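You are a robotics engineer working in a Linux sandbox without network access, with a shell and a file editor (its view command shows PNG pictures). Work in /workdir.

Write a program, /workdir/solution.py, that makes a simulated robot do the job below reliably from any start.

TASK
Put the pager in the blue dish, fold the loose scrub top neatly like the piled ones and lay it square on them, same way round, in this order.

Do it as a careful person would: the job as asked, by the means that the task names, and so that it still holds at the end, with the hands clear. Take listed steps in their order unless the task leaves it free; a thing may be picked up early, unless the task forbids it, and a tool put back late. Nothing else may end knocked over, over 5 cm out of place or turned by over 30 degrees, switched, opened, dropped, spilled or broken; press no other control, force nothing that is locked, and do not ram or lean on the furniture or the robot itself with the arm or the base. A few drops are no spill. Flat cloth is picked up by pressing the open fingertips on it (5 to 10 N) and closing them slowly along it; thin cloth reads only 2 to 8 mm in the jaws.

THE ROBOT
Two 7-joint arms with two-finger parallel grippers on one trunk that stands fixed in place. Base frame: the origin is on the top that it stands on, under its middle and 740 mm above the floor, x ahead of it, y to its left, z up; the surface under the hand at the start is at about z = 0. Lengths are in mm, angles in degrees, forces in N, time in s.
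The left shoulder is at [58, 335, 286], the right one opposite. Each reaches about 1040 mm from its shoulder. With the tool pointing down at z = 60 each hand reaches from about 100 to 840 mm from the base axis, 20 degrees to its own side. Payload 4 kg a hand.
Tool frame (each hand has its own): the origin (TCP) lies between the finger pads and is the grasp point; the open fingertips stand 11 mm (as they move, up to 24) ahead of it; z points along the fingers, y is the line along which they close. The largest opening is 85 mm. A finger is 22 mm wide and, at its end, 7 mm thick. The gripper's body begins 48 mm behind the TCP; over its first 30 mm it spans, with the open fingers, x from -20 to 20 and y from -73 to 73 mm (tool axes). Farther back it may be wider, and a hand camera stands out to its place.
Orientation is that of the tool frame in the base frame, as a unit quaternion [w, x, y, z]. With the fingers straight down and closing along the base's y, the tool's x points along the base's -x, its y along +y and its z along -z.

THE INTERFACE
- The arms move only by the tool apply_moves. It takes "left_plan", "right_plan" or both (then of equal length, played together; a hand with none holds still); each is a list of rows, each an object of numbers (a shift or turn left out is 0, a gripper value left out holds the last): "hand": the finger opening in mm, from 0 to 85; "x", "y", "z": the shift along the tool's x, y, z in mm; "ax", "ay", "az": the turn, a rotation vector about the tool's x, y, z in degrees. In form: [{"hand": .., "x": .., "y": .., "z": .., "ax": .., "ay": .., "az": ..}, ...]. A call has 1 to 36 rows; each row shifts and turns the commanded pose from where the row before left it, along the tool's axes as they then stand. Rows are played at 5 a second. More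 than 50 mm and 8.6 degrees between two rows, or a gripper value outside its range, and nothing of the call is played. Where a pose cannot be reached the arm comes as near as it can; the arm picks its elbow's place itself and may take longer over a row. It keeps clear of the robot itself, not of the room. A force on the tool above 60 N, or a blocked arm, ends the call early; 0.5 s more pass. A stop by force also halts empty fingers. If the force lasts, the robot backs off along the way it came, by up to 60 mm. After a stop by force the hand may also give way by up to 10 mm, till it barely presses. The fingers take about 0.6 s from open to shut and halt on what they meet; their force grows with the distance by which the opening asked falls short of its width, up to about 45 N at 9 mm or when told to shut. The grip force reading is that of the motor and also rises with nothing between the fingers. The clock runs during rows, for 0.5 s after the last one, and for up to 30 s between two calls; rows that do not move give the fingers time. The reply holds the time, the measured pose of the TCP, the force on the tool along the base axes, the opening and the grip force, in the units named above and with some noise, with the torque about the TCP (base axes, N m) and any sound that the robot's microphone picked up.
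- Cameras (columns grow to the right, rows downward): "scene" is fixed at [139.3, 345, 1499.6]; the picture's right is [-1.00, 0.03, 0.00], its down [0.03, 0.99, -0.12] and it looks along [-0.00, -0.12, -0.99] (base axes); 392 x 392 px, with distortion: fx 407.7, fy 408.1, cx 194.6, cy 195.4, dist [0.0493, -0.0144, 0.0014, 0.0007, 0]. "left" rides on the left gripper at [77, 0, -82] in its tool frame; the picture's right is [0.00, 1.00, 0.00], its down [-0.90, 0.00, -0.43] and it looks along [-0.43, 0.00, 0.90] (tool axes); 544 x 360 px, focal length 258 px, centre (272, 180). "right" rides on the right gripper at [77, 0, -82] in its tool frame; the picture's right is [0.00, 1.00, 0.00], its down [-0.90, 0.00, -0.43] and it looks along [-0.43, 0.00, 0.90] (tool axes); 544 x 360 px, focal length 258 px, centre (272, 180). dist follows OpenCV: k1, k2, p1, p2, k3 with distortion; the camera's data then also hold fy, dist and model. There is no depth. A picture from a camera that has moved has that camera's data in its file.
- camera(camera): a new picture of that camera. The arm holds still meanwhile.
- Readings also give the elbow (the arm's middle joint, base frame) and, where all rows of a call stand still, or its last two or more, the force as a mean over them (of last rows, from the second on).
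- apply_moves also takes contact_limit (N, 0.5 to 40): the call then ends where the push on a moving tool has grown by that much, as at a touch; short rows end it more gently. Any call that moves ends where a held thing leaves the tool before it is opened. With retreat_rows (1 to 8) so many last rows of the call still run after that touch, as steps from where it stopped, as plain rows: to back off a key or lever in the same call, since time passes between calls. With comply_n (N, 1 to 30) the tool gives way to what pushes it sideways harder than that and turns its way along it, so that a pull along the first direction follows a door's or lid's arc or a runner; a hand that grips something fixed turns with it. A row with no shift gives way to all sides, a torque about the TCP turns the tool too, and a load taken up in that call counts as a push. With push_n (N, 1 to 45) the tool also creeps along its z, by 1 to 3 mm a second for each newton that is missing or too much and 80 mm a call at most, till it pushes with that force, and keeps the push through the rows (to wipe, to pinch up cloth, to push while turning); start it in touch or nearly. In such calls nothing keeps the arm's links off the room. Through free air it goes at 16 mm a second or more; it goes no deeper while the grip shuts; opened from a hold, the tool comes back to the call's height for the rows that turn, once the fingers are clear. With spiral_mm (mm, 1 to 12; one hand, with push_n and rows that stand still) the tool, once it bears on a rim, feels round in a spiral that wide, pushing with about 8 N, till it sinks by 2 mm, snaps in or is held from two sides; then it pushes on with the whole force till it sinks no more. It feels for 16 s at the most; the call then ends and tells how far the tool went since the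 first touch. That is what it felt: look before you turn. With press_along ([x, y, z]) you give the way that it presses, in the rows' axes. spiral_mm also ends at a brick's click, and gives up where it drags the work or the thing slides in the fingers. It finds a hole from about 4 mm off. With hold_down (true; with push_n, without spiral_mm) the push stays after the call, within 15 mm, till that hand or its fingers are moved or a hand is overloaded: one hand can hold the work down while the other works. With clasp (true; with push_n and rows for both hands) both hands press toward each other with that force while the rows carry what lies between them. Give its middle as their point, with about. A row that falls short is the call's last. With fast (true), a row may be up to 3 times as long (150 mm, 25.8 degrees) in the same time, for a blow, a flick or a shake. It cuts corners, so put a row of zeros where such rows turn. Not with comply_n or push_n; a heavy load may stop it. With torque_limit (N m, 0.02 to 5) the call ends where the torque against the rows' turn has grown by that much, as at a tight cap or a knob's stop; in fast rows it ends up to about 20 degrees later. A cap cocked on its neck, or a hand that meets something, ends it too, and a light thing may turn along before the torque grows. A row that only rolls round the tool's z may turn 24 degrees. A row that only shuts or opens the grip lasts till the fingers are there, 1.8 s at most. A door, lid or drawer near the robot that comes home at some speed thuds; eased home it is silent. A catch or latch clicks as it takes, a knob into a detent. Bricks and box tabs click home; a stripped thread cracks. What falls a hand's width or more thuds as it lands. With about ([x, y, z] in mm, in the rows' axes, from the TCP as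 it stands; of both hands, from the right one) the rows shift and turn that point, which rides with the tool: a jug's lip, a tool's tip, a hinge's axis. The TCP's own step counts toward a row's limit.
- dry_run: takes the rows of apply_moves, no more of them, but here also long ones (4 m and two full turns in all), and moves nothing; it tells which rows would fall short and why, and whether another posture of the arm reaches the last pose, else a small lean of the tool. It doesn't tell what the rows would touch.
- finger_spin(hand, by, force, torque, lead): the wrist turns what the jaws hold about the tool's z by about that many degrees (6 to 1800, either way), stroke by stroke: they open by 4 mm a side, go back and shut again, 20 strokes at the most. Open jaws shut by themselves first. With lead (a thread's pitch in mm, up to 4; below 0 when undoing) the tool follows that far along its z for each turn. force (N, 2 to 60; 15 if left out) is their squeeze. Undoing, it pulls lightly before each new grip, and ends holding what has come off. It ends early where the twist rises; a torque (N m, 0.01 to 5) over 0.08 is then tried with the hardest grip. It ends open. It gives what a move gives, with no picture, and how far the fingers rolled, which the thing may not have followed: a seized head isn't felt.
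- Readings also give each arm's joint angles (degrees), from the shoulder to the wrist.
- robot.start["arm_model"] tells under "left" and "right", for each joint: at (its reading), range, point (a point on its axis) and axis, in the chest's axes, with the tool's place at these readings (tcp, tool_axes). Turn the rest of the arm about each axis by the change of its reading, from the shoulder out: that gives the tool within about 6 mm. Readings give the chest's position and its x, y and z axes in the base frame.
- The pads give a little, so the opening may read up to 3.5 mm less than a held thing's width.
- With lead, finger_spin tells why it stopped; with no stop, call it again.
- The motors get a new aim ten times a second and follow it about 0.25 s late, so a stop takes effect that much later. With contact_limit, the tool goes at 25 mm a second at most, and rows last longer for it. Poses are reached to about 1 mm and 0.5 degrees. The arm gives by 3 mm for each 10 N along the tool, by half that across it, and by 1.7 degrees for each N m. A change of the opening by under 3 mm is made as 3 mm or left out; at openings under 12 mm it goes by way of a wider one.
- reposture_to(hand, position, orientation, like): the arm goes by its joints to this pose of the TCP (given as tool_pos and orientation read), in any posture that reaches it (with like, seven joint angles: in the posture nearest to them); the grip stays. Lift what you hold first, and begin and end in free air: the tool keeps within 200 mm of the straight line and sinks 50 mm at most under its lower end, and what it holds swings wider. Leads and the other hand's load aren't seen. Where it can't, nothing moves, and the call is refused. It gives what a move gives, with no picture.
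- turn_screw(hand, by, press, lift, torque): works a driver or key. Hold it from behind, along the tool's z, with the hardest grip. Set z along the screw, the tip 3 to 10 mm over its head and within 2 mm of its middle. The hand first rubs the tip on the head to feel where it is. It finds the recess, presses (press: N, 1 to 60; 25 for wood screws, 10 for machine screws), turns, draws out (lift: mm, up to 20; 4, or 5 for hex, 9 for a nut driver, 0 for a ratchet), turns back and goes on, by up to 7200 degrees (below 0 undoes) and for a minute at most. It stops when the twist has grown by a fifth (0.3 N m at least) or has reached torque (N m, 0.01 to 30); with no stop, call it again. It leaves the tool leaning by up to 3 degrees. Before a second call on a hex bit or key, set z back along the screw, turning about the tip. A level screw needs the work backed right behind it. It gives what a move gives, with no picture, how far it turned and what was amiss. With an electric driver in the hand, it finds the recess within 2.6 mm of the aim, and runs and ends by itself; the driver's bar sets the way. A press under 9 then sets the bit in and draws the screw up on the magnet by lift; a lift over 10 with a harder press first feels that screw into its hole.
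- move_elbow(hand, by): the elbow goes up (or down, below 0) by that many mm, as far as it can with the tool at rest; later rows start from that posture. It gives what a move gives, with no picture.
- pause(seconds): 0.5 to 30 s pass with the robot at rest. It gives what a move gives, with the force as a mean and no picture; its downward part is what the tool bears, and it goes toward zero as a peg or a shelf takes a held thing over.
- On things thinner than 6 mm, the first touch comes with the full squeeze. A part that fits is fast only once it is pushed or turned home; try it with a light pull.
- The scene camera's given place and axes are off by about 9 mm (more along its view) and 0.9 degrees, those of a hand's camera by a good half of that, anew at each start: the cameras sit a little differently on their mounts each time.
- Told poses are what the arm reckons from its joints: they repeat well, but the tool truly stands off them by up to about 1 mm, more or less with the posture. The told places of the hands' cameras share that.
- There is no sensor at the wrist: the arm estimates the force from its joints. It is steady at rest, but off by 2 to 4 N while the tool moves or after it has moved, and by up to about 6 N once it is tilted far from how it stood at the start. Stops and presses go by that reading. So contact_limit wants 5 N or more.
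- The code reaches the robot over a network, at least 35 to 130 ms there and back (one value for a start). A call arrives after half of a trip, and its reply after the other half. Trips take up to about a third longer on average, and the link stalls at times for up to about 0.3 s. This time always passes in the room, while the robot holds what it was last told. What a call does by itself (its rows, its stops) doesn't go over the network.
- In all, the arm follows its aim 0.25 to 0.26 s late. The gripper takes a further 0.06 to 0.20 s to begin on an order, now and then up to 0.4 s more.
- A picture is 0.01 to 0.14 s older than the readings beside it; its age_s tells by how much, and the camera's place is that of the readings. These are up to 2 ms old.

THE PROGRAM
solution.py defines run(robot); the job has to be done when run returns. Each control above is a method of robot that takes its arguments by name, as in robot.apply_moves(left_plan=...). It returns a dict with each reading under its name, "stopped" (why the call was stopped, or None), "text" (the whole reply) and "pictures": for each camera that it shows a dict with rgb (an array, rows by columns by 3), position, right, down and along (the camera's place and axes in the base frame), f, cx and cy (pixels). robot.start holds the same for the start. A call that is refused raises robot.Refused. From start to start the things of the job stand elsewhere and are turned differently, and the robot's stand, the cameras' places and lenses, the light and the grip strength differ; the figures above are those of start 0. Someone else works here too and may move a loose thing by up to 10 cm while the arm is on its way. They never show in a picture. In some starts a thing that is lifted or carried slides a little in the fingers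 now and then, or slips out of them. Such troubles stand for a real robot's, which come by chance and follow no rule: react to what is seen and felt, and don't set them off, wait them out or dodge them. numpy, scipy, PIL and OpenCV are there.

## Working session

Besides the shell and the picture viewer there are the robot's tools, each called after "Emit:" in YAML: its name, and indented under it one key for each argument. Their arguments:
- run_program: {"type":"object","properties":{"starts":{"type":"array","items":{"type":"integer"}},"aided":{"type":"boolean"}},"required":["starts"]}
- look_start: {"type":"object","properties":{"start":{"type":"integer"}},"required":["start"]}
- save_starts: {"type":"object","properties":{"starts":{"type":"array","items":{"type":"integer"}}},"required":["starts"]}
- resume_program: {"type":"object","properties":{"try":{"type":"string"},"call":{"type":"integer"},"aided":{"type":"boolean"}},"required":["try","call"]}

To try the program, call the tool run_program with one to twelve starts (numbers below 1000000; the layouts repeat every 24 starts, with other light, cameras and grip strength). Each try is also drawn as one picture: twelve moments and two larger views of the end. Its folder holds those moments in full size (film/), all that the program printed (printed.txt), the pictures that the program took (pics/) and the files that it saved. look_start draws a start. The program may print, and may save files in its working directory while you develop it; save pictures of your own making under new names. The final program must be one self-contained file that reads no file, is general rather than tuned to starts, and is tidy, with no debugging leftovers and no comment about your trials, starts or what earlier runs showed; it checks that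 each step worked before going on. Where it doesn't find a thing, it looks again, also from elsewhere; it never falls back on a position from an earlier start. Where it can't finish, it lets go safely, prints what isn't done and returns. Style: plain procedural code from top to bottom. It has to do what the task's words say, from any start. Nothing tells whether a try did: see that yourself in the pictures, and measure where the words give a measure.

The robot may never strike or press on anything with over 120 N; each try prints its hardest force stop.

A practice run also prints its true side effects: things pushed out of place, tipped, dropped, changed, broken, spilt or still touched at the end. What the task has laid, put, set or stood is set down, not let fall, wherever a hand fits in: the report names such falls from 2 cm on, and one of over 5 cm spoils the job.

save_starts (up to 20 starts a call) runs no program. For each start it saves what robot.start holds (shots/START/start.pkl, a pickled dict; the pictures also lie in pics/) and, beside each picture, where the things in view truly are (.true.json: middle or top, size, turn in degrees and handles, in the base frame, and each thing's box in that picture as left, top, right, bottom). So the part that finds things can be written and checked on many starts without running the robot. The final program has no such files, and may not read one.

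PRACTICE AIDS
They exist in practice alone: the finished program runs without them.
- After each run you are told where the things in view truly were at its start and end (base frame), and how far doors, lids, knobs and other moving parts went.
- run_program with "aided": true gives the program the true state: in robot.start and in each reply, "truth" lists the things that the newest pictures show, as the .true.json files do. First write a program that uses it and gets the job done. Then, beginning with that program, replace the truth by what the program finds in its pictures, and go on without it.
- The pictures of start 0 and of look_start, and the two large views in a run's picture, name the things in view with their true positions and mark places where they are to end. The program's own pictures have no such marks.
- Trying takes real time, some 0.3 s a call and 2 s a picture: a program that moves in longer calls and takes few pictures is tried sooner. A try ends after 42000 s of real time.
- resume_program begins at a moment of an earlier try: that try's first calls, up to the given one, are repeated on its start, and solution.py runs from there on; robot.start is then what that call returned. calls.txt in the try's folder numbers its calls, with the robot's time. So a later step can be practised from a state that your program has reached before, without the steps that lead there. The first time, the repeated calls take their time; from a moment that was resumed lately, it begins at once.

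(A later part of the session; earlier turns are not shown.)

```bash
cd /workdir; cat src/a_head.py src/b_motion.py
```

```text
"""Put the pager in the blue dish, then fold the loose scrub top and lay it on the pile.

The top is spread face up, turned over with one side folded, folded on the other side and
across, and laid on the pile face up. Every step starts from a new picture.
Lengths are in mm, angles in degrees. A frame is (origin xy, azimuth of its x axis).
"""
import cv2
import numpy as np
from scipy.spatial.transform import Rotation

HANDS = ("left", "right")
SHOULDER = {"left": np.array([58.0, 335.0, 286.0]), "right": np.array([58.0, -335.0, 286.0])}
UPPER_ARM, FOREARM, HAND = 420.0, 314.0, 309.0

PAGER_SIZE, PAGER_HEIGHT = (72.0, 46.0), 20.0
DISH_SIZE, DISH_HEIGHT = (150.0, 110.0), 25.0
PILE_SIZE = (368.0, 282.0)
PILE_OUTLINE = [(-181, -140), (148, -140), (157, -90), (176, -76), (162, -35), (162, 35),
                (176, 76), (157, 90), (148, 140), (-181, 140), (-181, -140)]

# The top's cut: x runs from the middle of the neck away from the hem, y to the left of that.
NECKLINE = [(0, 0), (3, 35), (10, 60), (20, 76), (2, 91), (-41, 208), (-126, 364)]
COLLAR_TIP, HEM = 20.0, -660.0
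LETTERING = (-172.0, -75.0)

# Places in the room's frame: x = 0 is the table's far edge, y = 0 the side of the pile.
NEAR_FOLD_X = -438.0
HEM_CLEARANCE = (38.0, 50.0)
SHOULDER_WIDTH, HEM_WIDTH = 280.0, 277.0

state = {}


class Trouble(Exception):
    """A step did not work out."""


# ---------------------------------------------------------------- geometry

def unit(angle):
    return np.array([np.cos(np.radians(angle)), np.sin(np.radians(angle))])


def azimuth(vector):
    return float(np.degrees(np.arctan2(vector[1], vector[0])))


def wrap(angle, period=360.0):
    return (angle + period / 2) % period - period / 2


def norm(vector):
    return float(np.linalg.norm(vector))


def xyz(xy, z):
    return np.array([xy[0], xy[1], z], float)


def axes_of(frame):
    return np.array([unit(frame[1]), unit(frame[1] + 90)])


def to_base(frame, points):
    return frame[0] + np.asarray(points, float) @ axes_of(frame)


def to_local(frame, points):
    return (np.asarray(points, float) - frame[0]) @ axes_of(frame).T


def rectangle(size):
    x, y = size[0] / 2, size[1] / 2
    return [(x, -y), (x, y), (-x, y), (-x, -y), (x, -y)]


def shoulder_x(y):
    """Where the top's upper edge is, at y from its middle."""
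    return float(np.interp(abs(y), [p[1] for p in NECKLINE], [p[0] for p in NECKLINE]))


def neck_outline(right, left):
    """The top's upper edge from y = right to y = left."""
    ys = sorted({right, left} | {s * y for _, y in NECKLINE for s in (-1, 1) if right < s * y < left})
    return [(shoulder_x(y), y) for y in ys]



# ---------------------------------------------------------------- arms
# An aim is (x, y, z, heading, lean x, lean y): the fingers point down with the camera on the
# side of the heading, and are then leaned by so many degrees toward x and y.

def reading(hand, name):
    return state["reply"][f"{hand}_{name}"]


def pose_of(hand):
    w, x, y, z = reading(hand, "orientation")
    return np.array(reading(hand, "tool_pos"), float), Rotation.from_quat([x, y, z, w]).as_matrix()


def orientation(heading, lean):
    c, s = unit(heading)
    down = np.array([[c, s, 0], [s, -c, 0], [0, 0, -1]])
    return Rotation.from_rotvec([lean[1], -lean[0], 0], degrees=True).as_matrix() @ down


def outward(hand, position):
    return azimuth(position[:2] - SHOULDER[hand][:2])


def aim_now(hand):
    """The hand's present aim, its heading counted the way the wrist is wound."""
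    position, axes = pose_of(hand)
    lean = np.degrees(np.arccos(np.clip(-axes[2, 2], -1, 1))) * unit(azimuth(axes[:, 2]))
    heading = -azimuth(orientation(0, lean).T @ axes[:, 0])
    wound = outward(hand, position) + reading(hand, "joint angles")[6] * (-1 if hand == "left" else 1)
    return np.array([*position, wound + wrap(heading - wound), *lean])


def strain(hand, position, leans):
    """For each lean, how far the arm is outside its easy range at this place."""
    tilt = np.radians(np.linalg.norm(leans, axis=1))
    fingers = np.column_stack([np.radians(leans) * np.sinc(tilt / np.pi)[:, None], -np.cos(tilt)])
    wrist = position - HAND * fingers - SHOULDER[hand]
    span, radius = np.linalg.norm(wrist, axis=1), np.linalg.norm(wrist[:, :2], axis=1)
    bend = np.arccos(np.clip((FOREARM ** 2 + span ** 2 - UPPER_ARM ** 2) / (2 * FOREARM * span), -1, 1))
    slope = np.arctan2(wrist[:, 2], radius) - bend
    forearm = np.column_stack([np.cos(slope)[:, None] * wrist[:, :2] / radius[:, None], np.sin(slope)])
    kink = np.degrees(np.arccos(np.clip((forearm * fingers).sum(1), -1, 1)))
    excess = [3 * (span - 705), 3 * (275 - span), 10 * (kink - 106), 150 - radius]
    return (np.maximum(excess, 0) ** 2).sum(0)


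def aim(hand, xy, z, heading, lean=(0, 0), level=False):
    """An aim with the asked lean, or the nearest one in easy reach; level keeps the fingertips level."""
    span = np.arange(-70, 71, 2.0)
    changes = span[:, None] * unit(heading) if level else np.stack(np.meshgrid(span, span), -1).reshape(-1, 2)
    position = xyz(xy, z)
    lean = lean + changes[np.argmin(strain(hand, position, lean + changes) + (changes ** 2).sum(1))]
    out = outward(hand, position)
    return np.array([*position, out + wrap(heading - out), *lean])


def shifted(start, xy=(0, 0), z=0):
    return start + [xy[0], xy[1], z, 0, 0, 0]


def play(paths, openings=(), **options):
    """Plays one row for each aim of each hand's path; the first rows set these openings."""
    for first in range(0, max(map(len, paths.values())), 36):
        plans = {}
        for hand, path in paths.items():
            position, axes = pose_of(hand)
            rows = plans[f"{hand}_plan"] = []
            for k, target in enumerate(path[first:first + 36], first):
                shift = axes.T @ (target[:3] - position)
                turn = Rotation.from_matrix(axes.T @ orientation(target[3], target[4:])).as_rotvec(degrees=True)
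                shift, turn = shift * 49.5 / max(49.5, norm(shift)), turn * 8.5 / max(8.5, norm(turn))
                position, axes = position + axes @ shift, axes @ Rotation.from_rotvec(turn, degrees=True).as_matrix()
                rows.append(dict(zip(("x", "y", "z", "ax", "ay", "az"), np.round([*shift, *turn], 3).tolist())))
                if k < len(openings):
                    rows[-1]["hand"] = float(openings[k])
        state["reply"] = state["robot"].apply_moves(**plans, **options)
        dbg_call(paths, first, options) #DBG
        if state["reply"]["stopped"]:
            if "contact_limit" not in options:
                raise Trouble(state["reply"]["stopped"])
            return


def move(ways, step=45, opening=None, **options):
    """Moves the hands together through their lists of aims, by at most step mm a row."""
    paths = {hand: [aim_now(hand)] for hand in ways}
    for targets in zip(*ways.values()):
        changes = [target - paths[hand][-1] for hand, target in zip(ways, targets)]
        count = int(np.ceil(max(max(norm(change[:3]) / step, norm(change[3:]) / 7.5, 1) for change in changes)))
        for hand, change in zip(ways, changes):
            start = paths[hand][-1]
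            paths[hand] += [start + change * k / count for k in range(1, count + 1)]
    play({hand: path[1:] for hand, path in paths.items()}, [] if opening is None else [opening], **options)


def untwist(hand, target):
    """Brings the arm to an aim in free air by its joints, with the elbow up."""
    sign, out = (-1 if hand == "left" else 1), outward(hand, target)
    x, y, z, w = Rotation.from_matrix(orientation(target[3], target[4:])).as_quat().tolist()
    dbg('   untwist', hand, target.round(), reading(hand, "joint angles")) #DBG
    try:
        state["reply"] = state["robot"].reposture_to(hand=hand, position=target[:3].tolist(), orientation=[w, x, y, z],
                                                     like=[sign * out, 30, 0, 80, 0, 70, sign * float(target[3] - out)])
    except state["robot"].Refused as refusal:
        dbg('   refused', str(refusal)[:150]) #DBG
        if norm(target - aim_now(hand)) > 40:
            raise Trouble(f"the {hand} arm cannot get there") from refusal
    dbg('   ->', reading(hand, "joint angles")) #DBG


def set_opening(hands, opening):
    play({hand: [aim_now(hand)] for hand in hands}, [opening])


def rise(hands, by=80):
    move({hand: [shifted(aim_now(hand), z=by)] for hand in hands})


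def tip_height(target, opening=0):
    """How high the TCP is when the fingertips touch the table."""
    axes = orientation(target[3], target[4:])
    return -axes[2, 2] * np.interp(opening, [0, 40, 60, 85], [23, 22, 19, 11]) + 11 * abs(axes[2, 0])


def holds(hand):
    return reading(hand, "width") > 1.0


def pinch(spots, opening=36, height=1.5, inward=None, tilt=0, creep=0):
    """Pinches up cloth at {hand: (xy, heading)}.

    At an edge, inward points onto the cloth: tilt lowers the outer finger, and the hand
    creeps inward as it shuts.
    """
    way = np.zeros(2) if inward is None else unit(inward)
    todo = list(spots)
    for attempt in range(3):
        downs = {}
        for hand in todo:
            target = aim(hand, spots[hand][0], 22, spots[hand][1], tilt * way, level=True)
            back = -20 * orientation(target[3], target[4:])[:2, 2]
            downs[hand] = shifted(target, back, height + tip_height(target) - 22)
        move({hand: [shifted(down, z=z) for z in (70, 40, 10, 4, 0)] for hand, down in downs.items()}, opening=opening)
        shares = np.array([0, *np.linspace(0, 1, max(7, round(opening / 7))), 1])
        play({hand: [shifted(aim_now(hand), share * creep * way) for share in shares] for hand in todo},
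             opening * (1 - shares), push_n=7.5 + attempt)
        dbg_status('pinch') #DBG
        todo = [hand for hand in todo if not holds(hand)]
        if not todo:
            return
        rise(todo, 40)
        opening = min(85, opening + 8)
    raise Trouble("the fingers could not pinch up the cloth")


def carry(ways, step=35):
    """Carries pinched cloth through {hand: [(xy, z, heading), ...]}."""
    move({hand: [aim(hand, *point) for point in way] for hand, way in ways.items()}, step)
    dbg_status('carried') #DBG
    if any(reading(hand, "width") < 0.3 for hand in ways):
        raise Trouble("the cloth slipped out of the fingers")


def release(direction, stroke, hands=HANDS, opening=36):
    """Opens the hands and strokes the cloth's end flat along a direction, through [(distance, rise, lean), ...]."""
    set_opening(hands, opening)
    way, starts = unit(direction), {hand: aim_now(hand) for hand in hands}
    move({hand: [aim(hand, start[:2] + d * way, start[2] + z, start[3], start[4:] + lean * way) for d, z, lean in stroke]
          for hand, start in starts.items()}, 15)
    rise(hands, 85)
```

```bash
cd /workdir; cat src/c_vision.py
```

```text
# ---------------------------------------------------------------- pictures

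def project(picture, points):
    """Pixels of base points; those behind the camera fall outside the picture."""
    ray = points - picture["position"]
    depth = np.maximum(ray @ picture["along"], 1e-3)
    return np.stack([picture["cx"] + picture["f"] * (ray @ picture["right"]) / depth,
                     picture["cy"] + picture["f"] * (ray @ picture["down"]) / depth], -1)


def sample(pictures, name, xy, z):
    """The named map's values at places on the plane at height z; nan where no picture shows them."""
    points, values = np.concatenate([xy, np.full(xy.shape[:-1] + (1,), float(z))], -1), []
    for picture in pictures:
        pixels = np.clip(project(picture, points), -10, 5000).astype(np.float32)
        values.append(cv2.remap(picture[name], pixels[..., 0], pixels[..., 1], cv2.INTER_LINEAR, borderValue=np.nan))
    return np.fmax.reduce(values)


def finger_edges(side, opening):
    """Points on four edges of an open fingertip, in the tool frame, clockwise for the right one."""
    inner, outer, tip = side * opening / 2, side * (opening / 2 + 7.3), 11.0
    edges = [((11, outer, tip - 11), (11, outer, tip - 2)),
             ((11, outer - side, tip), (11, inner + 1.5 * side, tip)),
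             ((9, inner, tip), (-8, inner, tip)),
             ((-10.5, inner, tip - 3), (-10.5, inner, tip - 22))]
    return np.array([np.linspace(a, b, 8) for a, b in edges])


def corrected(picture, error):
    """The picture with its camera shifted along its own axes and rolled."""
    right, down, along = picture["right"], picture["down"], picture["along"]
    return dict(picture, position=picture["position"] + error[0] * right + error[1] * down + error[2] * along,
                right=right + error[3] * down, down=down - error[3] * right)


def mount_error(picture, pose, opening):
    """The correction that puts the open fingertips where the picture has them; None if unclear."""
    light = np.log(cv2.GaussianBlur(picture["rgb"].astype(np.float32).mean(2), (0, 0), 0.8) + 10)
    error = np.zeros(4)
    for search in (np.arange(-36, 36.1, 1.0), np.arange(-4, 4.1, 0.2)):
        shifts = np.stack(np.meshgrid(search, search), -1).reshape(-1, 2)
        camera, rows, found = corrected(picture, error), [], []
        for side in (-1, 1):
            points = pose[0] + finger_edges(side, opening) @ pose[1].T
            pixels = project(camera, points)
            along = pixels[:, -1:] - pixels[:, :1]
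            across = 1.5 * side * along[..., ::-1] * [-1, 1] / np.linalg.norm(along, axis=2, keepdims=True)
            contrast = 0
            for sign in (1, -1):
                at = ((pixels + sign * across).reshape(-1, 2) + shifts[:, None]).astype(np.float32)
                contrast = contrast + sign * cv2.remap(light, at[..., 0], at[..., 1], cv2.INTER_LINEAR)
            score = np.sqrt(np.maximum(contrast.reshape(-1, 4, 8).mean(2), 0)).mean(1)
            if score.max() < 0.45:
                return None
            u, v = (pixels[2, 0] - [picture["cx"], picture["cy"]]) / picture["f"]
            depth = (points[2, 0] - camera["position"]) @ camera["along"]
            rows += [[-1 / depth, 0, u / depth, v], [0, -1 / depth, v / depth, -u]]
            found += list(shifts[score.argmax()] / picture["f"])
        error = error + np.linalg.solve(rows, found)
    return error


def prepare(picture, pose, opening, error):
    """The picture with its camera corrected, and maps of what it shows (nan where the fingers are)."""
    picture = corrected(picture, error)
    rgb = cv2.GaussianBlur(picture["rgb"].astype(np.float32), (0, 0), 0.7) + 2
    plain = rgb[rgb.max(2) < 1.3 * rgb.min(2)]
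    if len(plain) > 2000:
        light = plain.mean(1)
        white = np.median(plain[light >= np.percentile(light, 70)], 0)
    else:
        white = np.full(3, 2 * np.median(rgb))
    rgb = rgb / white
    red, green, blue = rgb[..., 0], rgb[..., 1], rgb[..., 2]
    cloth = np.minimum(((green - red) / (green + red) - 0.12) * 8, (1.17 - blue / green) * 5)
    cloth = np.where(rgb.max(2) < 0.09, -1, cloth)
    dish = np.minimum(blue / red - 1.9, (blue / green - 1.45) * 2)
    lime = np.where(green > red, np.clip((green - blue) / (green + blue) * 10 - 0.3, 0, 1), 0) * (cloth < 0)
    tips = project(picture, pose[0] + np.array([[13, -opening / 2, 26 - opening / 6],
                                                [-11, -opening / 2, 26 - opening / 6],
                                                [-11, opening / 2, 26 - opening / 6]]) @ pose[1].T)
    rows, columns = np.mgrid[:rgb.shape[0], :rgb.shape[1]]
    aside = abs(columns - tips[1:, 0].mean()) - (tips[2, 0] - tips[1, 0]) / 2
    below = rows - tips[0, 1] + 1
    hidden = (below > 0) & (aside > -6) & ((aside < 38 + 1.3 * below) | (below > 80)) | (below > 115)
    maps = {"cloth": np.clip(cloth, -1, 1), "dish": np.clip(dish, -1, 1), "light": rgb.mean(2), "lime": lime}
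    for name, image in maps.items():
        picture[name] = np.where(hidden, np.nan, image).astype(np.float32)
    return picture


def plan_view(pictures, name, middle, reach, z, step):
    """A map of the named kind on the plane at height z, and the place of each of its cells."""
    span = np.arange(-reach, reach, step)
    cells = np.asarray(middle) + np.stack(np.meshgrid(span, span, indexing="ij"), -1)
    return sample(pictures, name, cells, z), cells


def patches(pictures, name, middle, reach, z, step=2.0, close=6.0):
    """Connected patches of the named kind, holes filled, largest first."""
    values, cells = plan_view(pictures, name, middle, reach, z, step)
    kernel = np.ones((2 * round(close / step / 2) + 1,) * 2, np.uint8)
    mask = cv2.morphologyEx((values > 0).astype(np.uint8), cv2.MORPH_CLOSE, kernel)
    unseen, found = cv2.dilate(np.isnan(values).astype(np.uint8), np.ones((5, 5), np.uint8)), []
    for contour in cv2.findContours(mask, cv2.RETR_EXTERNAL, cv2.CHAIN_APPROX_NONE)[0]:
        area = cv2.contourArea(contour) * step ** 2
        if area > 500:
            border = cells[contour[:, 0, 1], contour[:, 0, 0]]
            centre, size, angle = cv2.minAreaRect(border.astype(np.float32))
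            found.append({"frame": (np.array(centre), angle if size[0] > size[1] else angle + 90),
                          "size": np.array([max(size), min(size)]) + step, "area": area, "border": border,
                          "whole": unseen[contour[:, 0, 1], contour[:, 0, 0]].mean() < 0.12})
    return sorted(found, key=lambda patch: -patch["area"])


def stations(lines, spacing=6.0):
    """Points along counter-clockwise outlines, with their outward normals."""
    points, normals = [], []
    for line in lines:
        for a, b in zip(np.array(line[:-1], float), np.array(line[1:], float)):
            count = max(1, round(norm(b - a) / spacing))
            points += [a + (b - a) * (k + 0.5) / count for k in range(count)]
            normals += [unit(azimuth(b - a) - 90)] * count
    return np.array(points), np.array(normals)


def edge_gaps(pictures, name, points, normals, z, reach):
    """How far along each normal the nearest outer edge lies, and which points are in view."""
    steps = np.arange(-reach - 4, reach + 4.1, 1.0)
    values = sample(pictures, name, points[:, None] + steps[:, None] * normals[:, None], z)
    leaves = (values[:, :-7] > 0) & (values[:, 3:-4] > 0) & (values[:, 4:-3] <= 0) & (values[:, 7:] <= 0)
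    at = steps[3:-4] + 0.5
    nearest = np.where(leaves, abs(at), np.inf).argmin(1)
    return np.where(leaves.any(1), at[nearest], np.nan), np.isfinite(values[:, len(steps) // 2])


def align(pictures, name, lines, frame, z, reach=40, slack=4.0):
    """Moves a frame till its outlines lie on the picture's edges. Also gives the share that does."""
    local, local_normals = stations(lines)
    for scale in np.geomspace(reach, slack, 8):
        points, normals = to_base(frame, local), local_normals @ axes_of(frame)
        gaps, _ = edge_gaps(pictures, name, points, normals, z, min(reach, round(2 * scale)))
        pivot, seen = points.mean(0), np.isfinite(gaps)
        arms = points - pivot
        rows = np.column_stack([normals, (arms[:, 0] * normals[:, 1] - arms[:, 1] * normals[:, 0]) / 100])[seen]
        weighted = rows / (1 + (gaps[seen, None] / scale * 2) ** 2)
        move = np.linalg.solve(weighted.T @ rows + 0.3 * np.eye(3), weighted.T @ gaps[seen])
        turn = np.degrees(move[2] / 100)
        frame = (to_base((pivot + move[:2], turn), frame[0] - pivot), frame[1] + turn)
    gaps, in_view = edge_gaps(pictures, name, to_base(frame, local), local_normals @ axes_of(frame), z, reach)
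    return frame, (abs(gaps) < slack).sum() / max(in_view.sum(), 0.4 * len(local))


def edge_point(pictures, frame, point, facing, length=50, z=8, reach=45):
    """The cloth's edge near a point of a frame, facing that way, in the frame; None if unseen."""
    points = point + np.arange(-length / 2, length / 2 + 1, 4.0)[:, None] * unit(facing + 90)
    normals = np.tile(unit(facing + frame[1]), (len(points), 1))
    gaps, _ = edge_gaps(pictures, "cloth", to_base(frame, points), normals, z, reach)
    return point + np.nanmedian(gaps) * unit(facing) if np.isfinite(gaps).mean() > 0.4 else None


def lettering(pictures, middle, reach, z):
    """Middle and direction of the white lettering on the cloth, or None."""
    values, cells = plan_view(pictures, "cloth", middle, reach, z, 1.5)
    light, _ = plan_view(pictures, "light", middle, reach, z, 1.5)
    cloth = (values > 0).astype(np.uint8)
    if not cloth.any():
        return None
    inside = cv2.erode(cv2.morphologyEx(cloth, cv2.MORPH_CLOSE, np.ones((21, 21), np.uint8)), np.ones((7, 7), np.uint8))
    letters = ((inside > 0) & (values < 0.6) & (light > 1.22 * np.median(light[cloth > 0]))).astype(np.uint8)
    count, labels = cv2.connectedComponents(cv2.dilate(letters, np.ones((7, 7), np.uint8)))
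    best = None
    for label in range(1, count):
        points = cells[(labels == label) & (letters > 0)]
        if len(points) > 60:
            spread, directions = np.linalg.eigh(np.cov(points.T))
            if 18 < np.sqrt(spread[1]) < 40 and np.sqrt(spread[0]) < 9 and (best is None or len(points) > best[0]):
                best = len(points), points.mean(0), azimuth(directions[:, 1])
    return best and best[1:]




# ---------------------------------------------------------------- finding the things

def find_table_edge(pictures):
    """The table's far edge as a frame whose x points off the table, or None."""
    points, slopes = [], []
    for picture in pictures:
        light, cells = plan_view([picture], "light", (450, 0), 800, 0, 4.0)
        things = np.fmax(*[sample([picture], name, cells, 0) for name in ("cloth", "dish")]) > 0
        slope = np.stack(np.gradient(np.log(light + 0.1)), -1)
        keep = (np.linalg.norm(slope, axis=2) > 0.02) & (cv2.dilate(things.astype(np.uint8), np.ones((9, 9))) == 0)
        points.append(cells[keep])
        slopes.append(np.clip(slope[keep], -0.2, 0.2))
    points, slopes = np.concatenate(points), np.concatenate(slopes)
    best, bell = (0, 0, 0), np.exp(-(np.arange(-6, 7) / 3) ** 2)
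    for angles in (np.arange(-80, 80.1, 1.0), np.arange(-1, 1.01, 0.2)):
        for angle in best[1] + angles:
            drops = np.histogram(points @ unit(angle), np.arange(199, 1000, 2), weights=-slopes @ unit(angle))[0]
            drops = np.convolve(drops, bell, "same")
            best = max(best, (drops.max(), angle, 200 + 2 * drops.argmax()))
    return (best[2] * unit(best[1]), best[1]) if best[0] > 12 else None


def find_pager(pictures, middle, reach, z=PAGER_HEIGHT):
    """The pager's frame, by matching a drawing of its face, or None."""
    best, angles = (0, np.asarray(middle), 0), np.arange(0, 360, 15.0)
    for step in (2.0, 1.0):
        span = np.arange(-46, 46.1, step)
        grid = np.stack(np.meshgrid(span, span, indexing="ij"), -1)
        light, cells = plan_view(pictures, "light", best[1], reach + 46, z, step)
        lime = np.nan_to_num(sample(pictures, "lime", cells, z))
        coloured = np.fmax(*[sample(pictures, name, cells, z) for name in ("cloth", "dish")]) > 0
        light = np.where(coloured | np.isnan(light), 0.7, np.minimum(light, 0.9)).astype(np.float32)
        half, best = len(span) // 2, (0, *best[1:])
        for angle in best[2] + angles:
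            x, y = np.moveaxis(to_local((0, angle), grid), -1, 0)
            display = (abs(x) < 30) & (abs(y - 7) < 10)
            keys = (abs(x) < 26) & (abs(wrap(x, 19)) < 6) & (abs(y + 13) < 4)
            body = (abs(x) < PAGER_SIZE[0] / 2) & (abs(y) < PAGER_SIZE[1] / 2) & ~display & ~keys
            score = 0
            for seen, drawn in ((light, ~body), (lime, display)):
                drawn = cv2.GaussianBlur(drawn.astype(np.float32), (0, 0), 2 / step)
                spread = np.sqrt(abs(cv2.blur(seen ** 2, x.shape) - cv2.blur(seen, x.shape) ** 2)) + 0.02
                match = cv2.filter2D(seen, -1, (drawn - drawn.mean()) / drawn.std() / drawn.size) / spread
                score = score + match[half:-half, half:-half] / 2
            row, column = np.unravel_index(score.argmax(), score.shape)
            if score[row, column] > best[0]:
                best = score[row, column], cells[row + half, column + half], angle
        reach, angles = 8, np.arange(-12, 12.1, 1.5)
    state['score']=best[0] #DBG
    return best[1:] if best[0] > 0.48 else None


def find_dish(pictures, middle, reach):
    """The blue dish's frame, or None."""
    for picture in pictures:
        for patch in patches([picture], "dish", middle, reach, DISH_HEIGHT / 2):
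            if patch["whole"] and np.all(abs(patch["size"] - 8 - DISH_SIZE) < 22):
                return patch["frame"]
    return None


def find_pile(pictures, middle, reach, z):
    """The frame of the pile's top piece, x toward its collar, or None."""
    for picture in pictures:
        for patch in patches([picture], "cloth", middle, reach, z, 4.0):
            if patch["whole"] and np.all(abs(patch["size"] - PILE_SIZE) < 50):
                centre, angle = patch["frame"]
                fits = [align([picture], "cloth", [PILE_OUTLINE], (centre, angle + turn), z, 24) for turn in (0, 180)]
                frame, share = max(fits, key=lambda fit: fit[1])
                if share > 0.45:
                    return frame
    return None


def find_outline(pictures, name, outline, guess, z, reach=40):
    """The frame near a guessed one in which an outline lies on the picture's edges, or None."""
    frame, share = align(pictures, name, [outline], guess, z, reach)
    dbg('  outline', name, 'moved', to_local(guess, frame[0]), round(frame[1] - guess[1], 1), 'share', round(share, 2)) #DBG
    return frame if share > 0.55 else None


def find_loose_top(pictures, middle, reach):
    """The loose top's frame, from its lettering and the shoulder on that side, or None."""
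    for picture in pictures:
        for patch in patches([picture], "cloth", middle, reach, 6, 4.0):
            found = patch["size"][0] > 450 and lettering([picture], patch["frame"][0], 220, 8)
            for turn in (-90, 90) if found else ():
                guess = (to_base((found[0], found[1] + turn), np.negative(LETTERING)), found[1] + turn)
                frame, share = align([picture], "cloth", [neck_outline(-340, -60)], guess, 4, 30)
                if share > 0.7:
                    return frame
    return None


def find_hem_corner(pictures, top):
    """The hem's corner that lay under the flat sleeve, as a frame with the cloth between its axes."""
    near = to_base(top, (-145, -375))
    borders = [patch["border"] for patch in patches(pictures, "cloth", near, 160, 2) if patch["area"] > 3000]
    borders = [border for border in borders if np.median(to_local(state["room"], border)[:, 1]) > 0]
    if not borders:
        return None
    tip = borders[0][np.argmax(borders[0] @ unit(top[1] - 70))]
    return find_outline(pictures, "cloth", [(0, 90), (0, 0), (90, 0)], (tip, top[1] + 65), 2, 25)


def find_strip_end(pictures, body, half_widths):
    """The hem's two corners, near the robot and far from it, in the body's frame; None if unseen."""
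    corners = []
    for side, half in zip((1, -1), half_widths):
        edge = edge_point(pictures, body, (HEM + 60, side * half), side * 90)
        if edge is None:
            return None
        hem = edge_point(pictures, body, (HEM, edge[1] - side * 25), 180, 30)
        corners.append(np.array([HEM if hem is None else hem[0], edge[1]]))
    return corners


def find_shoulders(pictures, packet):
    """The folded top's shoulder edges and its sides beside them, left and right; None if unseen."""
    sides = [edge_point(pictures, packet, (-35, side * SHOULDER_WIDTH / 2), side * 90, 24, 10, 35) for side in (1, -1)]
    ends = [edge_point(pictures, packet, (0, side * 108), 0, 16, 3, 30) for side in (1, -1)]
    if any(edge is None for edge in sides + ends):
        return None
    return np.array([[end[0], side[1]] for end, side in zip(ends, sides)])


def find_packet(pictures, guess):
    """The folded top's frame (origin between its shoulders) and its length from there; None if unseen."""
    for patch in patches(pictures, "cloth", guess[0], 300, 12, 1.5):
        if patch["whole"] and np.all(abs(patch["size"] - PILE_SIZE) < 70):
            frame = (patch["frame"][0], guess[1] + wrap(patch["frame"][1] - guess[1], 180))
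            edges = [edge_point(pictures, frame, (x, side * patch["size"][1] / 2), side * 90, 60, 12)
                     for x in (-120, 90) for side in (1, -1)]
            if all(edge is not None for edge in edges):
                back, front = to_base(frame, (edges[0] + edges[1]) / 2), to_base(frame, (edges[2] + edges[3]) / 2)
                frame = (front, azimuth(front - back))
                outline = to_local(frame, patch["border"])[:, 0]
                shoulders = find_shoulders(pictures, (to_base(frame, (outline.max() - 22, 0)), frame[1]))
                dbg('  packet L', round(outline.max() - np.percentile(outline, 8)), 'W', round(edges[0][1] - edges[1][1]), round(edges[2][1] - edges[3][1]), shoulders) #DBG
                if shoulders is not None:
                    front = outline.max() - 22 + shoulders[:, 0].mean()
                    return (to_base(frame, (front, 0)), frame[1]), front - np.percentile(outline, 8)
    return None
```

```bash
cd /workdir; cat src/d_steps.py
```

```text
# ---------------------------------------------------------------- looking

def look(hand):
    """A prepared picture from a hand's camera; the first ones also tell how it sits on its mount."""
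    picture = state["robot"].camera(camera=hand)["pictures"][hand]
    dbg_look(hand, picture) #DBG
    pose, opening, errors = pose_of(hand), reading(hand, "width"), state["mount errors"][hand]
    if opening > 80 and len(errors) < 5:
        error = mount_error(picture, pose, opening)
        if error is not None:
            errors.append(error)
            dbg('  mount', hand, error * [1, 1, 1, 57.3]) #DBG
    return prepare(picture, pose, opening, np.median(errors, 0) if errors else np.zeros(4))


def viewpoint(hand, xy, z, heading):
    """An aim at height z that shows xy; where the hand has to lean, it stays back."""
    lean, inward = 6 * unit(heading) * (z > 350), -unit(outward(hand, xy))
    for back in range(0, 400, 20):
        target = aim(hand, xy + back * inward, z, heading, lean)
        if z * np.tan(np.radians((lean - target[4:]) @ inward)) < back + 40:
            break
    return target


def hover(spots):
    """Brings the open hands to {hand: (xy, z, heading)}, unless they are there."""
    targets = {hand: viewpoint(hand, *spot) for hand, spot in spots.items()}
    if any(norm(target - aim_now(hand)) > 6 or reading(hand, "width") < 80 for hand, target in targets.items()):
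        move({hand: [target] for hand, target in targets.items()}, opening=85)
    for hand, target in targets.items():
        if norm(target - aim_now(hand)) > 40 or abs(reading(hand, "joint angles")[2]) > 60:
            untwist(hand, target)


def seek(hand, name, spot, find):
    """Looks from (xy, z, heading) till find() sees the thing, from higher up and other sides if need be."""
    xy, z, heading = spot
    for higher, turn in ((0, 0), (100, -35), (min(300, 520 - z), 25)):
        hover({hand: (xy, z + higher, heading + turn)})
        found = find([look(hand)])
        if found is not None:
            return found
        dbg('  not seen:', name) #DBG
    raise Trouble(f"could not find {name}")


def easy_heading(hand, xy, heading):
    """This heading or its opposite: the one that winds the wrist less and keeps the camera off the robot."""
    out = outward(hand, xy)

    def trouble(angle):
        posts = (np.zeros(2), SHOULDER[HANDS[hand == "left"]][:2])
        return abs(angle - out) + 2 * max(0, 150 - min(norm(xy + 77 * unit(angle) - post) for post in posts))

    return min((out + wrap(heading + turn - out) for turn in (0, 180)), key=trouble)


def room(x, y):
    return to_base(state["room"], (x, y))


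def in_room(xy):
    return to_local(state["room"], xy)


def facing(angle):
    return state["room"][1] + angle


def set_room(edge, pile):
    """The room's frame, from the table's edge and the pile."""
    side = to_local(edge, to_base(pile, PILE_OUTLINE))[:, 1].max() + 8
    state["room"], state["pile"] = (to_base(edge, (0, side)), edge[1]), pile


# ---------------------------------------------------------------- the steps

def survey():
    """Finds the table's edge, the pile, the loose top, the dish and the pager."""
    finders = {"edge": find_table_edge,
               "pile": lambda pictures: find_pile(pictures, (450, 0), 850, 50),
               "top": lambda pictures: find_loose_top(pictures, (450, 0), 850),
               "dish": lambda pictures: find_dish(pictures, (450, 0), 850),
               "pager": lambda pictures: find_pager(pictures[-1:], (350, -200), 550)
               or find_pager(pictures[-2:-1], (350, 200), 550)}
    found = dict.fromkeys(finders)
    for spots in (((380, 300), (380, -300)), ((450, 50), (680, -470)), ((250, 600), (300, -100))):
        move({hand: [aim(hand, spot, 490, 0, (12, 0))] for hand, spot in zip(HANDS, spots)}, opening=85)
        pictures = [look(hand) for hand in HANDS]
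        found = {name: found[name] or find(pictures) for name, find in finders.items()}
        if all(found.values()):
            state.update(found)
            set_room(found["edge"], found["pile"])
            dbg('survey', {k: (v[0].round().tolist(), round(v[1], 1)) for k, v in found.items()}) #DBG
            return
    raise Trouble("could not find the " + " or the ".join(name for name in found if not found[name]))


def locate_pager(hand, near):
    """The pager's frame as seen from right above it."""
    for _ in range(4):
        pager = seek(hand, "the pager", (near[0], 150, easy_heading(hand, near[0], near[1])),
                     lambda pictures: find_pager(pictures, near[0], 1.1 * reading(hand, "tool_pos")[2]))
        dbg('  pager', pager[0], round(pager[1]), round(state['score'], 2)) #DBG
        if norm(pager[0] - pose_of(hand)[0][:2]) < 25 and pose_of(hand)[0][2] < 200:
            break
        near = pager
    return pager


def pick_pager(hand, pager):
    """Grips the pager across its width, with the fingertips just clear of what it lies on."""
    heading = easy_heading(hand, pager[0], pager[1])
    move({hand: [aim(hand, pager[0], z, heading, level=True) for z in (90, 50)]}, opening=70)
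    move({hand: [aim(hand, pager[0], 22, heading, level=True)]}, 10, contact_limit=8)
    if state["reply"]["stopped"]:
        rise([hand], 5)
    set_opening([hand], 37)
    if abs(reading(hand, "width") - PAGER_SIZE[1]) > 6:
        raise Trouble("the fingers missed the pager")
    return pose_of(hand)[0][2]


def bring_pager(hand, grip_height):
    """Carries the pager low over the table and sets it down in the dish, wherever that now is."""
    start, dish, z = aim_now(hand), state["dish"], grip_height + 45
    heading = easy_heading(hand, dish[0], dish[1] + 90)
    ys = in_room(start[:2])[1], in_room(dish[0])[1]
    way = [shifted(start, z=45)]
    if abs(ys[1] - ys[0]) > 250:
        way += [aim(hand, room(-150, y), z, turn) for y, turn in zip(np.linspace(*ys, 5)[[1, 3]], (start[3], heading))]
    move({hand: way + [aim(hand, dish[0], z, heading)]}, 35)
    seen = find_outline([look(hand)], "dish", rectangle(DISH_SIZE), dish, DISH_HEIGHT - 2)
    for higher in (130, 260):
        if seen is None:
            move({hand: [aim(hand, dish[0], z + higher, heading)]})
            seen = find_dish([look(hand)], dish[0], 300)
    if seen is None:
        raise Trouble("could not find the dish")
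    state["dish"], heading = seen, heading + wrap(seen[1] + 90 - heading, 180)
    move({hand: [aim(hand, seen[0], height, heading, level=True) for height in (z, z - 12)]})
    move({hand: [aim(hand, seen[0], 22, heading, level=True)]}, 10, contact_limit=6)
    if reading(hand, "width") < PAGER_SIZE[1] - 6:
        raise Trouble("the pager slipped out of the fingers")
    dbg_status('set down') #DBG
    set_opening([hand], 62)
    rise([hand], 60)


def put_pager_in_dish():
    upright = np.zeros((1, 2))
    hand = min(HANDS, key=lambda hand: sum(strain(hand, xyz(state[name][0], 25), upright)[0]
                                           for name in ("pager", "dish")))
    other = HANDS[hand == "left"]
    hover({other: (SHOULDER[other][:2] + (330, 150 if other == "left" else -150), 350, 0)})
    pager = state["pager"]
    for _ in range(7):
        pager = locate_pager(hand, pager)
        if norm(pager[0] - state["dish"][0]) < 200:
            state["dish"] = seek(hand, "the dish", (state["dish"][0], 220, aim_now(hand)[3]),
                                 lambda pictures: find_dish(pictures, state["dish"][0], 300))
            corners = to_local(state["dish"], to_base(pager, rectangle(PAGER_SIZE)))
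            dbg('  in dish', abs(corners).max(0)) #DBG
            if np.all(abs(corners) < np.array(DISH_SIZE) / 2):
                return
        try:
            bring_pager(hand, pick_pager(hand, pager))
        except Trouble as trouble:
            print(f"Taking the pager anew: {trouble}.")
            let_go()
        now = aim_now(hand)
        pager = (now[:2], now[3])
    raise Trouble("the pager would not stay in the fingers")


def over_pile(turn=-90):
    return state["pile"][0], 440, state["pile"][1] + turn


def locate_pile(turn=-90):
    pile = seek("right", "the pile", over_pile(turn),
                lambda pictures: find_pile(pictures, state["pile"][0], 420, state.get("pile height", 60) - 10))
    dbg('pile', pile[0], round(pile[1], 1)) #DBG
    return pile


def measure_pile():
    """Finds the pile's place and, by a light touch, its height; then leaves room for the hem."""
    set_room(state["edge"], locate_pile())
    xy, heading = state["pile"][0], aim_now("right")[3]
    move({"right": [aim("right", xy, 150, heading, level=True)]})
    move({"right": [aim("right", xy, 20, heading, level=True)]}, 10, contact_limit=7)
    state["pile height"] = aim_now("right")[2] - tip_height(aim_now("right"), 85)
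    dbg_status('pile height %.1f' % state["pile height"]) #DBG
    rise(["right"], 150)
    gap = in_room(to_base(state["dish"], rectangle(DISH_SIZE)))[:, 1].min()
    state["hem y"] = float(np.clip(gap + HEM - COLLAR_TIP, *HEM_CLEARANCE))
    dbg('gap', round(gap), 'hem y', state["hem y"]) #DBG


def locate_shoulder():
    """The loose top's frame as seen from right above its flat shoulder."""
    top = state["top"]
    for _ in range(4):
        hover({"left": (to_base(top, (-55, -230)), 150, top[1] - 28)})
        seen = find_outline([look("left")], "cloth", neck_outline(-330, -60), top, 3, 30)
        if seen is not None and norm(to_local(top, to_base(seen, (-55, -230))) - (-55, -230)) < 20:
            return seen
        middle = to_base(top, (-150, -50))
        top = seen or seek("left", "the loose top", (middle, 480, top[1]),
                           lambda pictures: find_loose_top(pictures, middle, 600))
    raise Trouble("could not find the loose top's shoulder")


def spread_top():
    """Lifts the top by a shoulder and the hem's corner on that side, and lays it out face up."""
    top = locate_shoulder()
    pinch({"left": (to_base(top, (shoulder_x(232) - 6.5, -232)), top[1] - 28)})
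    carry({"left": [(to_base(top, (-70, -120)), 220, top[1] + 20)]})
    corner = seek("right", "the hem's corner", (to_base(top, (-145, -365)), 170, top[1] + 150),
                  lambda pictures: find_hem_corner(pictures, top))
    dbg('corner', corner[0], round(corner[1])) #DBG
    pinch({"right": (to_base(corner, (23, 23)), corner[1] + 90)}, height=-1)
    hem = state["hem y"] + 25
    neck = hem + 580
    left = [(-160, neck - 180, 330, 45), (-180, neck - 60, 500, 70), (-200, neck, 630, 70), (-310, neck, 600, 70),
            (-430, neck, 480, 70), (-285, neck, 340, 70), (15, neck, 40, 70)]
    right = [(-200, hem + 60, 250, 130), (-190, hem + 25, 500, 100), (-200, hem, 630, 90), (-310, hem, 600, 90),
             (-430, hem, 480, 90), (-285, hem, 340, 90), (10, hem, 40, 90)]
    carry({hand: [(room(x, y), z, facing(turn)) for x, y, z, turn in way] for hand, way in zip(HANDS, (left, right))})
    release(facing(0), [(5, 0, 0), (7, 15, 0)], opening=40)
    state["body"] = (room(-197, neck + 60), facing(90))


def look_at_top(right, left, find_hem):
    """Looks at both ends of the top as it lies along the table.

    Gives the picture of the neck, the neck's frame and what find_hem() sees in the body's frame.
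    """
    body = state["body"]
    spots = {"left": (to_base(body, (-60, -30)), 280, body[1]), "right": (to_base(body, (HEM + 60, -30)), 280, body[1])}
    hover(spots)

    def find_neck(pictures):
        neck = find_outline(pictures, "cloth", neck_outline(right, left), body, 4)
        return neck and (pictures, neck)

    pictures, neck = seek("left", "the collar", spots["left"], find_neck)
    state["body"] = (neck[0], facing(90))
    dbg('neck', neck[0], round(neck[1] - facing(90), 1)) #DBG
    return pictures, neck, seek("right", "the hem", spots["right"], find_hem)


def hem_near(pictures, y):
    """The hem's edge at y of the body's frame; its usual place if it touches the pile."""
    hem = edge_point(pictures, state["body"], (HEM, y), 180, z=3)
    return np.array([HEM, y]) if hem is None and in_room(to_base(state["body"], (HEM, y)))[1] < 25 else hem


def turn_over():
    """Lifts the top by its far fold line and lays it face down toward the robot, that side folded in."""
    _, neck, hem = look_at_top(-150, 150, lambda pictures: hem_near(pictures, -164))
    spots = to_base(neck, (shoulder_x(155) - 18, -155)), to_base(state["body"], hem + (22, 0))
    dbg('hem', hem, 'spots', spots) #DBG
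    pinch({hand: (spot, facing(90)) for hand, spot in zip(HANDS, spots)})
    right = state["hem y"] + 25
    left = right + 606
    way = [(-70, 100), (-100, 540), (50, 520), (50, 400), (-150, 300), (NEAR_FOLD_X + 70, 110), (NEAR_FOLD_X, 33)]
    carry({hand: [(room(x, y), z, facing(90)) for x, z in way] for hand, y in zip(HANDS, (left, right))})
    release(facing(180), [(20, 0, 0), (22, 15, 0)])
    state["body"] = (room(NEAR_FOLD_X + 135, left + 35), facing(90))


def fold_far_side():
    """Folds the far side in by its sleeve and the hem's corner."""
    pictures, neck, (near, far) = look_at_top(-250, 60, lambda pictures: find_strip_end(pictures, state["body"], (125, 255)))
    body = state["body"]
    reach = min(-in_room(neck[0])[0] - 20, 300)
    sleeve = edge_point(pictures, body, (shoulder_x(reach - 15), 15 - reach), 0, 20, 3)
    fold = edge_point(pictures, body, (-100, 138), 90)
    if sleeve is None or fold is None:
        raise Trouble("the top does not lie flat")
    half = np.clip(SHOULDER_WIDTH - fold[1] + 4, 134, 148)
    spots = {"left": np.array([sleeve[0] - 36, -reach]), "right": far + (22, 22)}
    travels = {"left": 2 * (reach - half - 27), "right": 2 * (near[1] - far[1] - 22 - HEM_WIDTH - 22)}
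    dbg('near', near, 'far', far, 'fold', fold, 'sleeve', sleeve, 'reach', reach, 'travels', travels) #DBG
    pinch({hand: (to_base(body, spot), body[1]) for hand, spot in spots.items()}, height=0)
    ways = {}
    for hand, spot in spots.items():
        radius = (travels[hand] - 18) / 2
        arc = [(18 + radius * (1 - c), 29 + 0.9 * radius * s) for c, s in map(unit, range(30, 180, 30))]
        ways[hand] = [(to_base(body, spot + (0, y)), z, body[1]) for y, z in arc + [(travels[hand], 36)]]
    carry(ways, 25)
    release(facing(180), [(31, 0, 0), (33, 15, 0)])


def look_at_strip():
    """The hem's corners of the top folded lengthwise and the middle of its chest, after a check of its width."""
    halves = (SHOULDER_WIDTH / 2,) * 2
    pictures, _, corners = look_at_top(-110, 110, lambda pictures: find_strip_end(pictures, state["body"], halves))
    sides = [edge_point(pictures, state["body"], (-150, side * halves[0]), side * 90, 160) for side in (1, -1)]
    dbg('strip', corners, sides, [edge_point(pictures, state["body"], (x, -141), -90, 8) for x in (-40, -70, -100, -130)]) #DBG
    if any(side is None for side in sides) or corners[0][1] - corners[1][1] > HEM_WIDTH + 45:
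        raise Trouble("the sides did not stay folded")
    return corners, (sides[0] + sides[1]) / 2


def press_and_slide(ways, z, push):
    """Presses the open fingertips lightly on the cloth at height z and slides it along {hand: [(xy, heading), ...]}."""
    paths = {}
    for hand, way in ways.items():
        aims = [aim(hand, xy, z + 19, heading, level=True) for xy, heading in way]
        paths[hand] = [shifted(target, -19 * orientation(target[3], target[4:])[:2, 2], tip_height(target, 60) - 19)
                       for target in aims]
    move({hand: [shifted(path[0], z=75)] for hand, path in paths.items()}, opening=60)
    move({hand: [shifted(path[0], z=10), path[0]] for hand, path in paths.items()}, 25)
    play({hand: path[:1] * 3 + path for hand, path in paths.items()}, push_n=push)
    dbg_status('slid') #DBG
    rise(ways)


def fold_across():
    """Draws the strip toward the pile by its hem, and folds the hem over to the shoulders."""
    (near, far), chest = look_at_strip()
    body = state["body"]
    spots = {"left": to_base(body, far + (15, 6)), "right": to_base(body, near + (15, -6))}
    middle = (spots["left"] + spots["right"]) / 2
    hem = (middle, azimuth(to_base(body, chest) - middle))
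    hover({hand: (spot, 200, hem[1] - 90) for hand, spot in spots.items()})
    pinch({hand: (spot, hem[1] - 90) for hand, spot in spots.items()}, 42, 3, hem[1], 4)
    dbg_peek() #DBG

    def ways(frame, way):
        """Along (x, z, slope of the cloth at the fingers); a slanting hem keeps its slant."""
        grips = {hand: to_local(hem, spot) for hand, spot in spots.items()}
        return {hand: [(to_base(frame, (x - inset * unit(slope)[0], 0.99 * y)), 24 + z - inset * unit(slope)[1],
                        frame[1] - 90) for x, z, slope in way] for hand, (inset, y) in grips.items()}

    carry(ways(hem, [(27, 80, 130), (57, 200, 110), (-23, 260, 130), (-133, 260, 140), (22, 280, 90), (110, 265, 60)]))
    guess = (to_base(hem, (402 - COLLAR_TIP, 0)), hem[1])
    pictures = [look(hand) for hand in HANDS]
    neck = ((find_outline(pictures, "cloth", neck_outline(-125, 125), guess, 4) or guess)[0], hem[1])
    sides = [edge_point(pictures, neck, (-110, side * SHOULDER_WIDTH / 2), side * 90, 100) for side in (1, -1)]
    chest = to_base(neck, (-110, 0) if any(side is None for side in sides) else (sides[0] + sides[1]) / 2)
    chest = (chest, azimuth(chest - hem[0]))
    dbg('mid-arc', neck[0], sides, 'axis', hem[1], chest[1]) #DBG
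    carry(ways(chest, [(-107, 200, 45), (-46, 110, 25), (-15, 18, 0)]))
    release(chest[1], [(0, -3, 0), (55, -3, 0), (57, 15, 0)])
    state["packet"] = (to_base(chest, (110 + COLLAR_TIP - PILE_SIZE[0] / 2, 0)), chest[1])
    dbg_packet() #DBG


def turn_packet():
    """Slides the folded top round so that both hands reach its collar."""
    (start, angle), end = state["packet"], (room(-232, 245), facing(40))
    frames = [(start + (end[0] - start) * share, angle + (end[1] - angle) * share) for share in np.linspace(0, 1, 11)]
    press_and_slide({"left": [(to_base(frame, (85, 0)), frame[1]) for frame in frames],
                     "right": [(to_base(frame, (-130, 0)), frame[1]) for frame in frames]}, 17, 4)
    state["packet"] = end


def lay_on_pile():
    """Takes the folded top by its shoulders and lays it on the pile, which turns it face up."""
    guess = state["packet"]
    spot = (guess[0], 440, guess[1] - 90)
    hover({"left": spot, "right": over_pile(90)})
    views = [locate_pile(turn) for turn in (90, -90)]
    pile = ((views[0][0] + views[1][0]) / 2, views[0][1] + wrap(views[1][1] - views[0][1]) / 2)
    packet, length = seek("left", "the folded top", spot, lambda pictures: find_packet(pictures, guess))
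    hover({hand: (to_base(packet, (-35, y)), 140, packet[1] - 90) for hand, y in zip(HANDS, (150, -55))})
    shoulders = find_shoulders([look(hand) for hand in HANDS], packet)
    dbg('packet', packet, 'length', length, 'near', shoulders) #DBG
    if shoulders is None:
        raise Trouble("could not find the folded top's shoulders")
    packet, half = (to_base(packet, shoulders.mean(0)), packet[1]), (shoulders[0, 1] - shoulders[1, 1]) / 2 - 42
    ys, opening, creep = {"left": half, "right": -half}, 85, 36
    outside = float(np.clip(opening - (2 * length - 654 + 25), -20, 2))
    dbg('outside', outside) #DBG
    pinch({hand: (to_base(packet, (outside - opening / 2, y)), packet[1] - 90) for hand, y in ys.items()},
          opening, -2, packet[1] + 180, 10, creep)
    dbg_peek() #DBG
    hang = length + outside - opening

    def ways(frame, way):
        return {hand: [(to_base(frame, (x, y)), 24 + z, frame[1] - 90) for x, z in way] for hand, y in ys.items()}

    held = (to_base(packet, (outside - opening / 2 - creep, 0)), packet[1])
    carry(ways(held, [(-10, 60), (-60, 190), (-150, 310), (-180, 410)]))
    fold = (to_base(pile, (-(length + 22) / 2, 0)), pile[1] + 180)
    between = ((to_base(held, (-180, 0)) + fold[0]) / 2, held[1] + wrap(fold[1] - held[1]) / 2)
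    carry(ways(between, [(0, 430)]))
    height = state["pile height"]
    carry(ways(fold, [(x, z + height) for x, z in ((30, hang + 70), (30, hang + 25), (20, hang - 10), (-25, hang - 55),
                                                  (-120, hang - 130), (70 - hang, 90), (-hang, 25))]), 30)
    dbg_peek() #DBG
    release(pile[1], [(40, 0, 12), (80, -6, 24), (115, -14, 24)])
    state["pile"] = pile


def check_result():
    """Looks whether the top lies square on the pile, lettering up."""
    pile, z = state["pile"], state["pile height"]

    def find(pictures):
        words = lettering(pictures, pile[0], 200, z + 22)
        return words and (*words, patches(pictures, "cloth", pile[0], 400, z + 12)[0]["border"])

    hover({"left": (room(-200, 400), 300, facing(0)), "right": over_pile()})
    middle, angle, border = seek("right", "the lettering", over_pile(), find)
    shift = to_local(pile, middle) - LETTERING - (PILE_SIZE[0] / 2 - COLLAR_TIP, 0)
    overhang = abs(to_local(pile, border)).max(0) - np.array(PILE_SIZE) / 2
    dbg('lettering', shift, wrap(angle - pile[1] - 90, 180), 'overhang', overhang) #DBG
    dbg_extra() #DBG
    if max(*abs(shift), *overhang) > 30 or abs(wrap(angle - pile[1] - 90, 180)) > 12:
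        raise Trouble("the top does not lie square on the pile")


def let_go():
    """Lowers what the hands hold till it rests, opens them and lifts them clear."""
    holding = [hand for hand in HANDS if 0.3 < reading(hand, "width") < PAGER_SIZE[1] + 6]
    if holding:
        move({hand: [shifted(aim_now(hand), z=min(0, 26 - aim_now(hand)[2]))] for hand in holding}, contact_limit=8)
    low = [hand for hand in HANDS if aim_now(hand)[2] < 200]
    if low or holding:
        set_opening(set(low + holding), 62)
        rise(set(low + holding), 100)


STEPS = [("finding the things", survey), ("putting the pager in the dish", put_pager_in_dish),
         ("measuring the pile", measure_pile), ("spreading the top", spread_top),
         ("turning it over", turn_over), ("folding its far side", fold_far_side),
         ("folding it across", fold_across), ("turning the packet", turn_packet),
         ("laying it on the pile", lay_on_pile), ("checking that it lies square", check_result)]


def run(robot):
    state.update({"robot": robot, "reply": robot.start, "mount errors": {hand: [] for hand in HANDS}})
    first = dbg_begin(robot) #DBG
    for index, (_, step) in enumerate(STEPS):
        if dbg_step(index, first): continue #DBG
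        try:
            step()
        except (Trouble, robot.Refused) as trouble:
            print(f"Stopped: {trouble}. Not done: {', '.join(name for name, _ in STEPS[index:])}.")
            try:
                let_go()
            except (Trouble, robot.Refused) as trouble:
                print(f"Could not clear the hands: {trouble}.")
            return
    print("The pager is in the dish and the folded top lies on the pile.")
```

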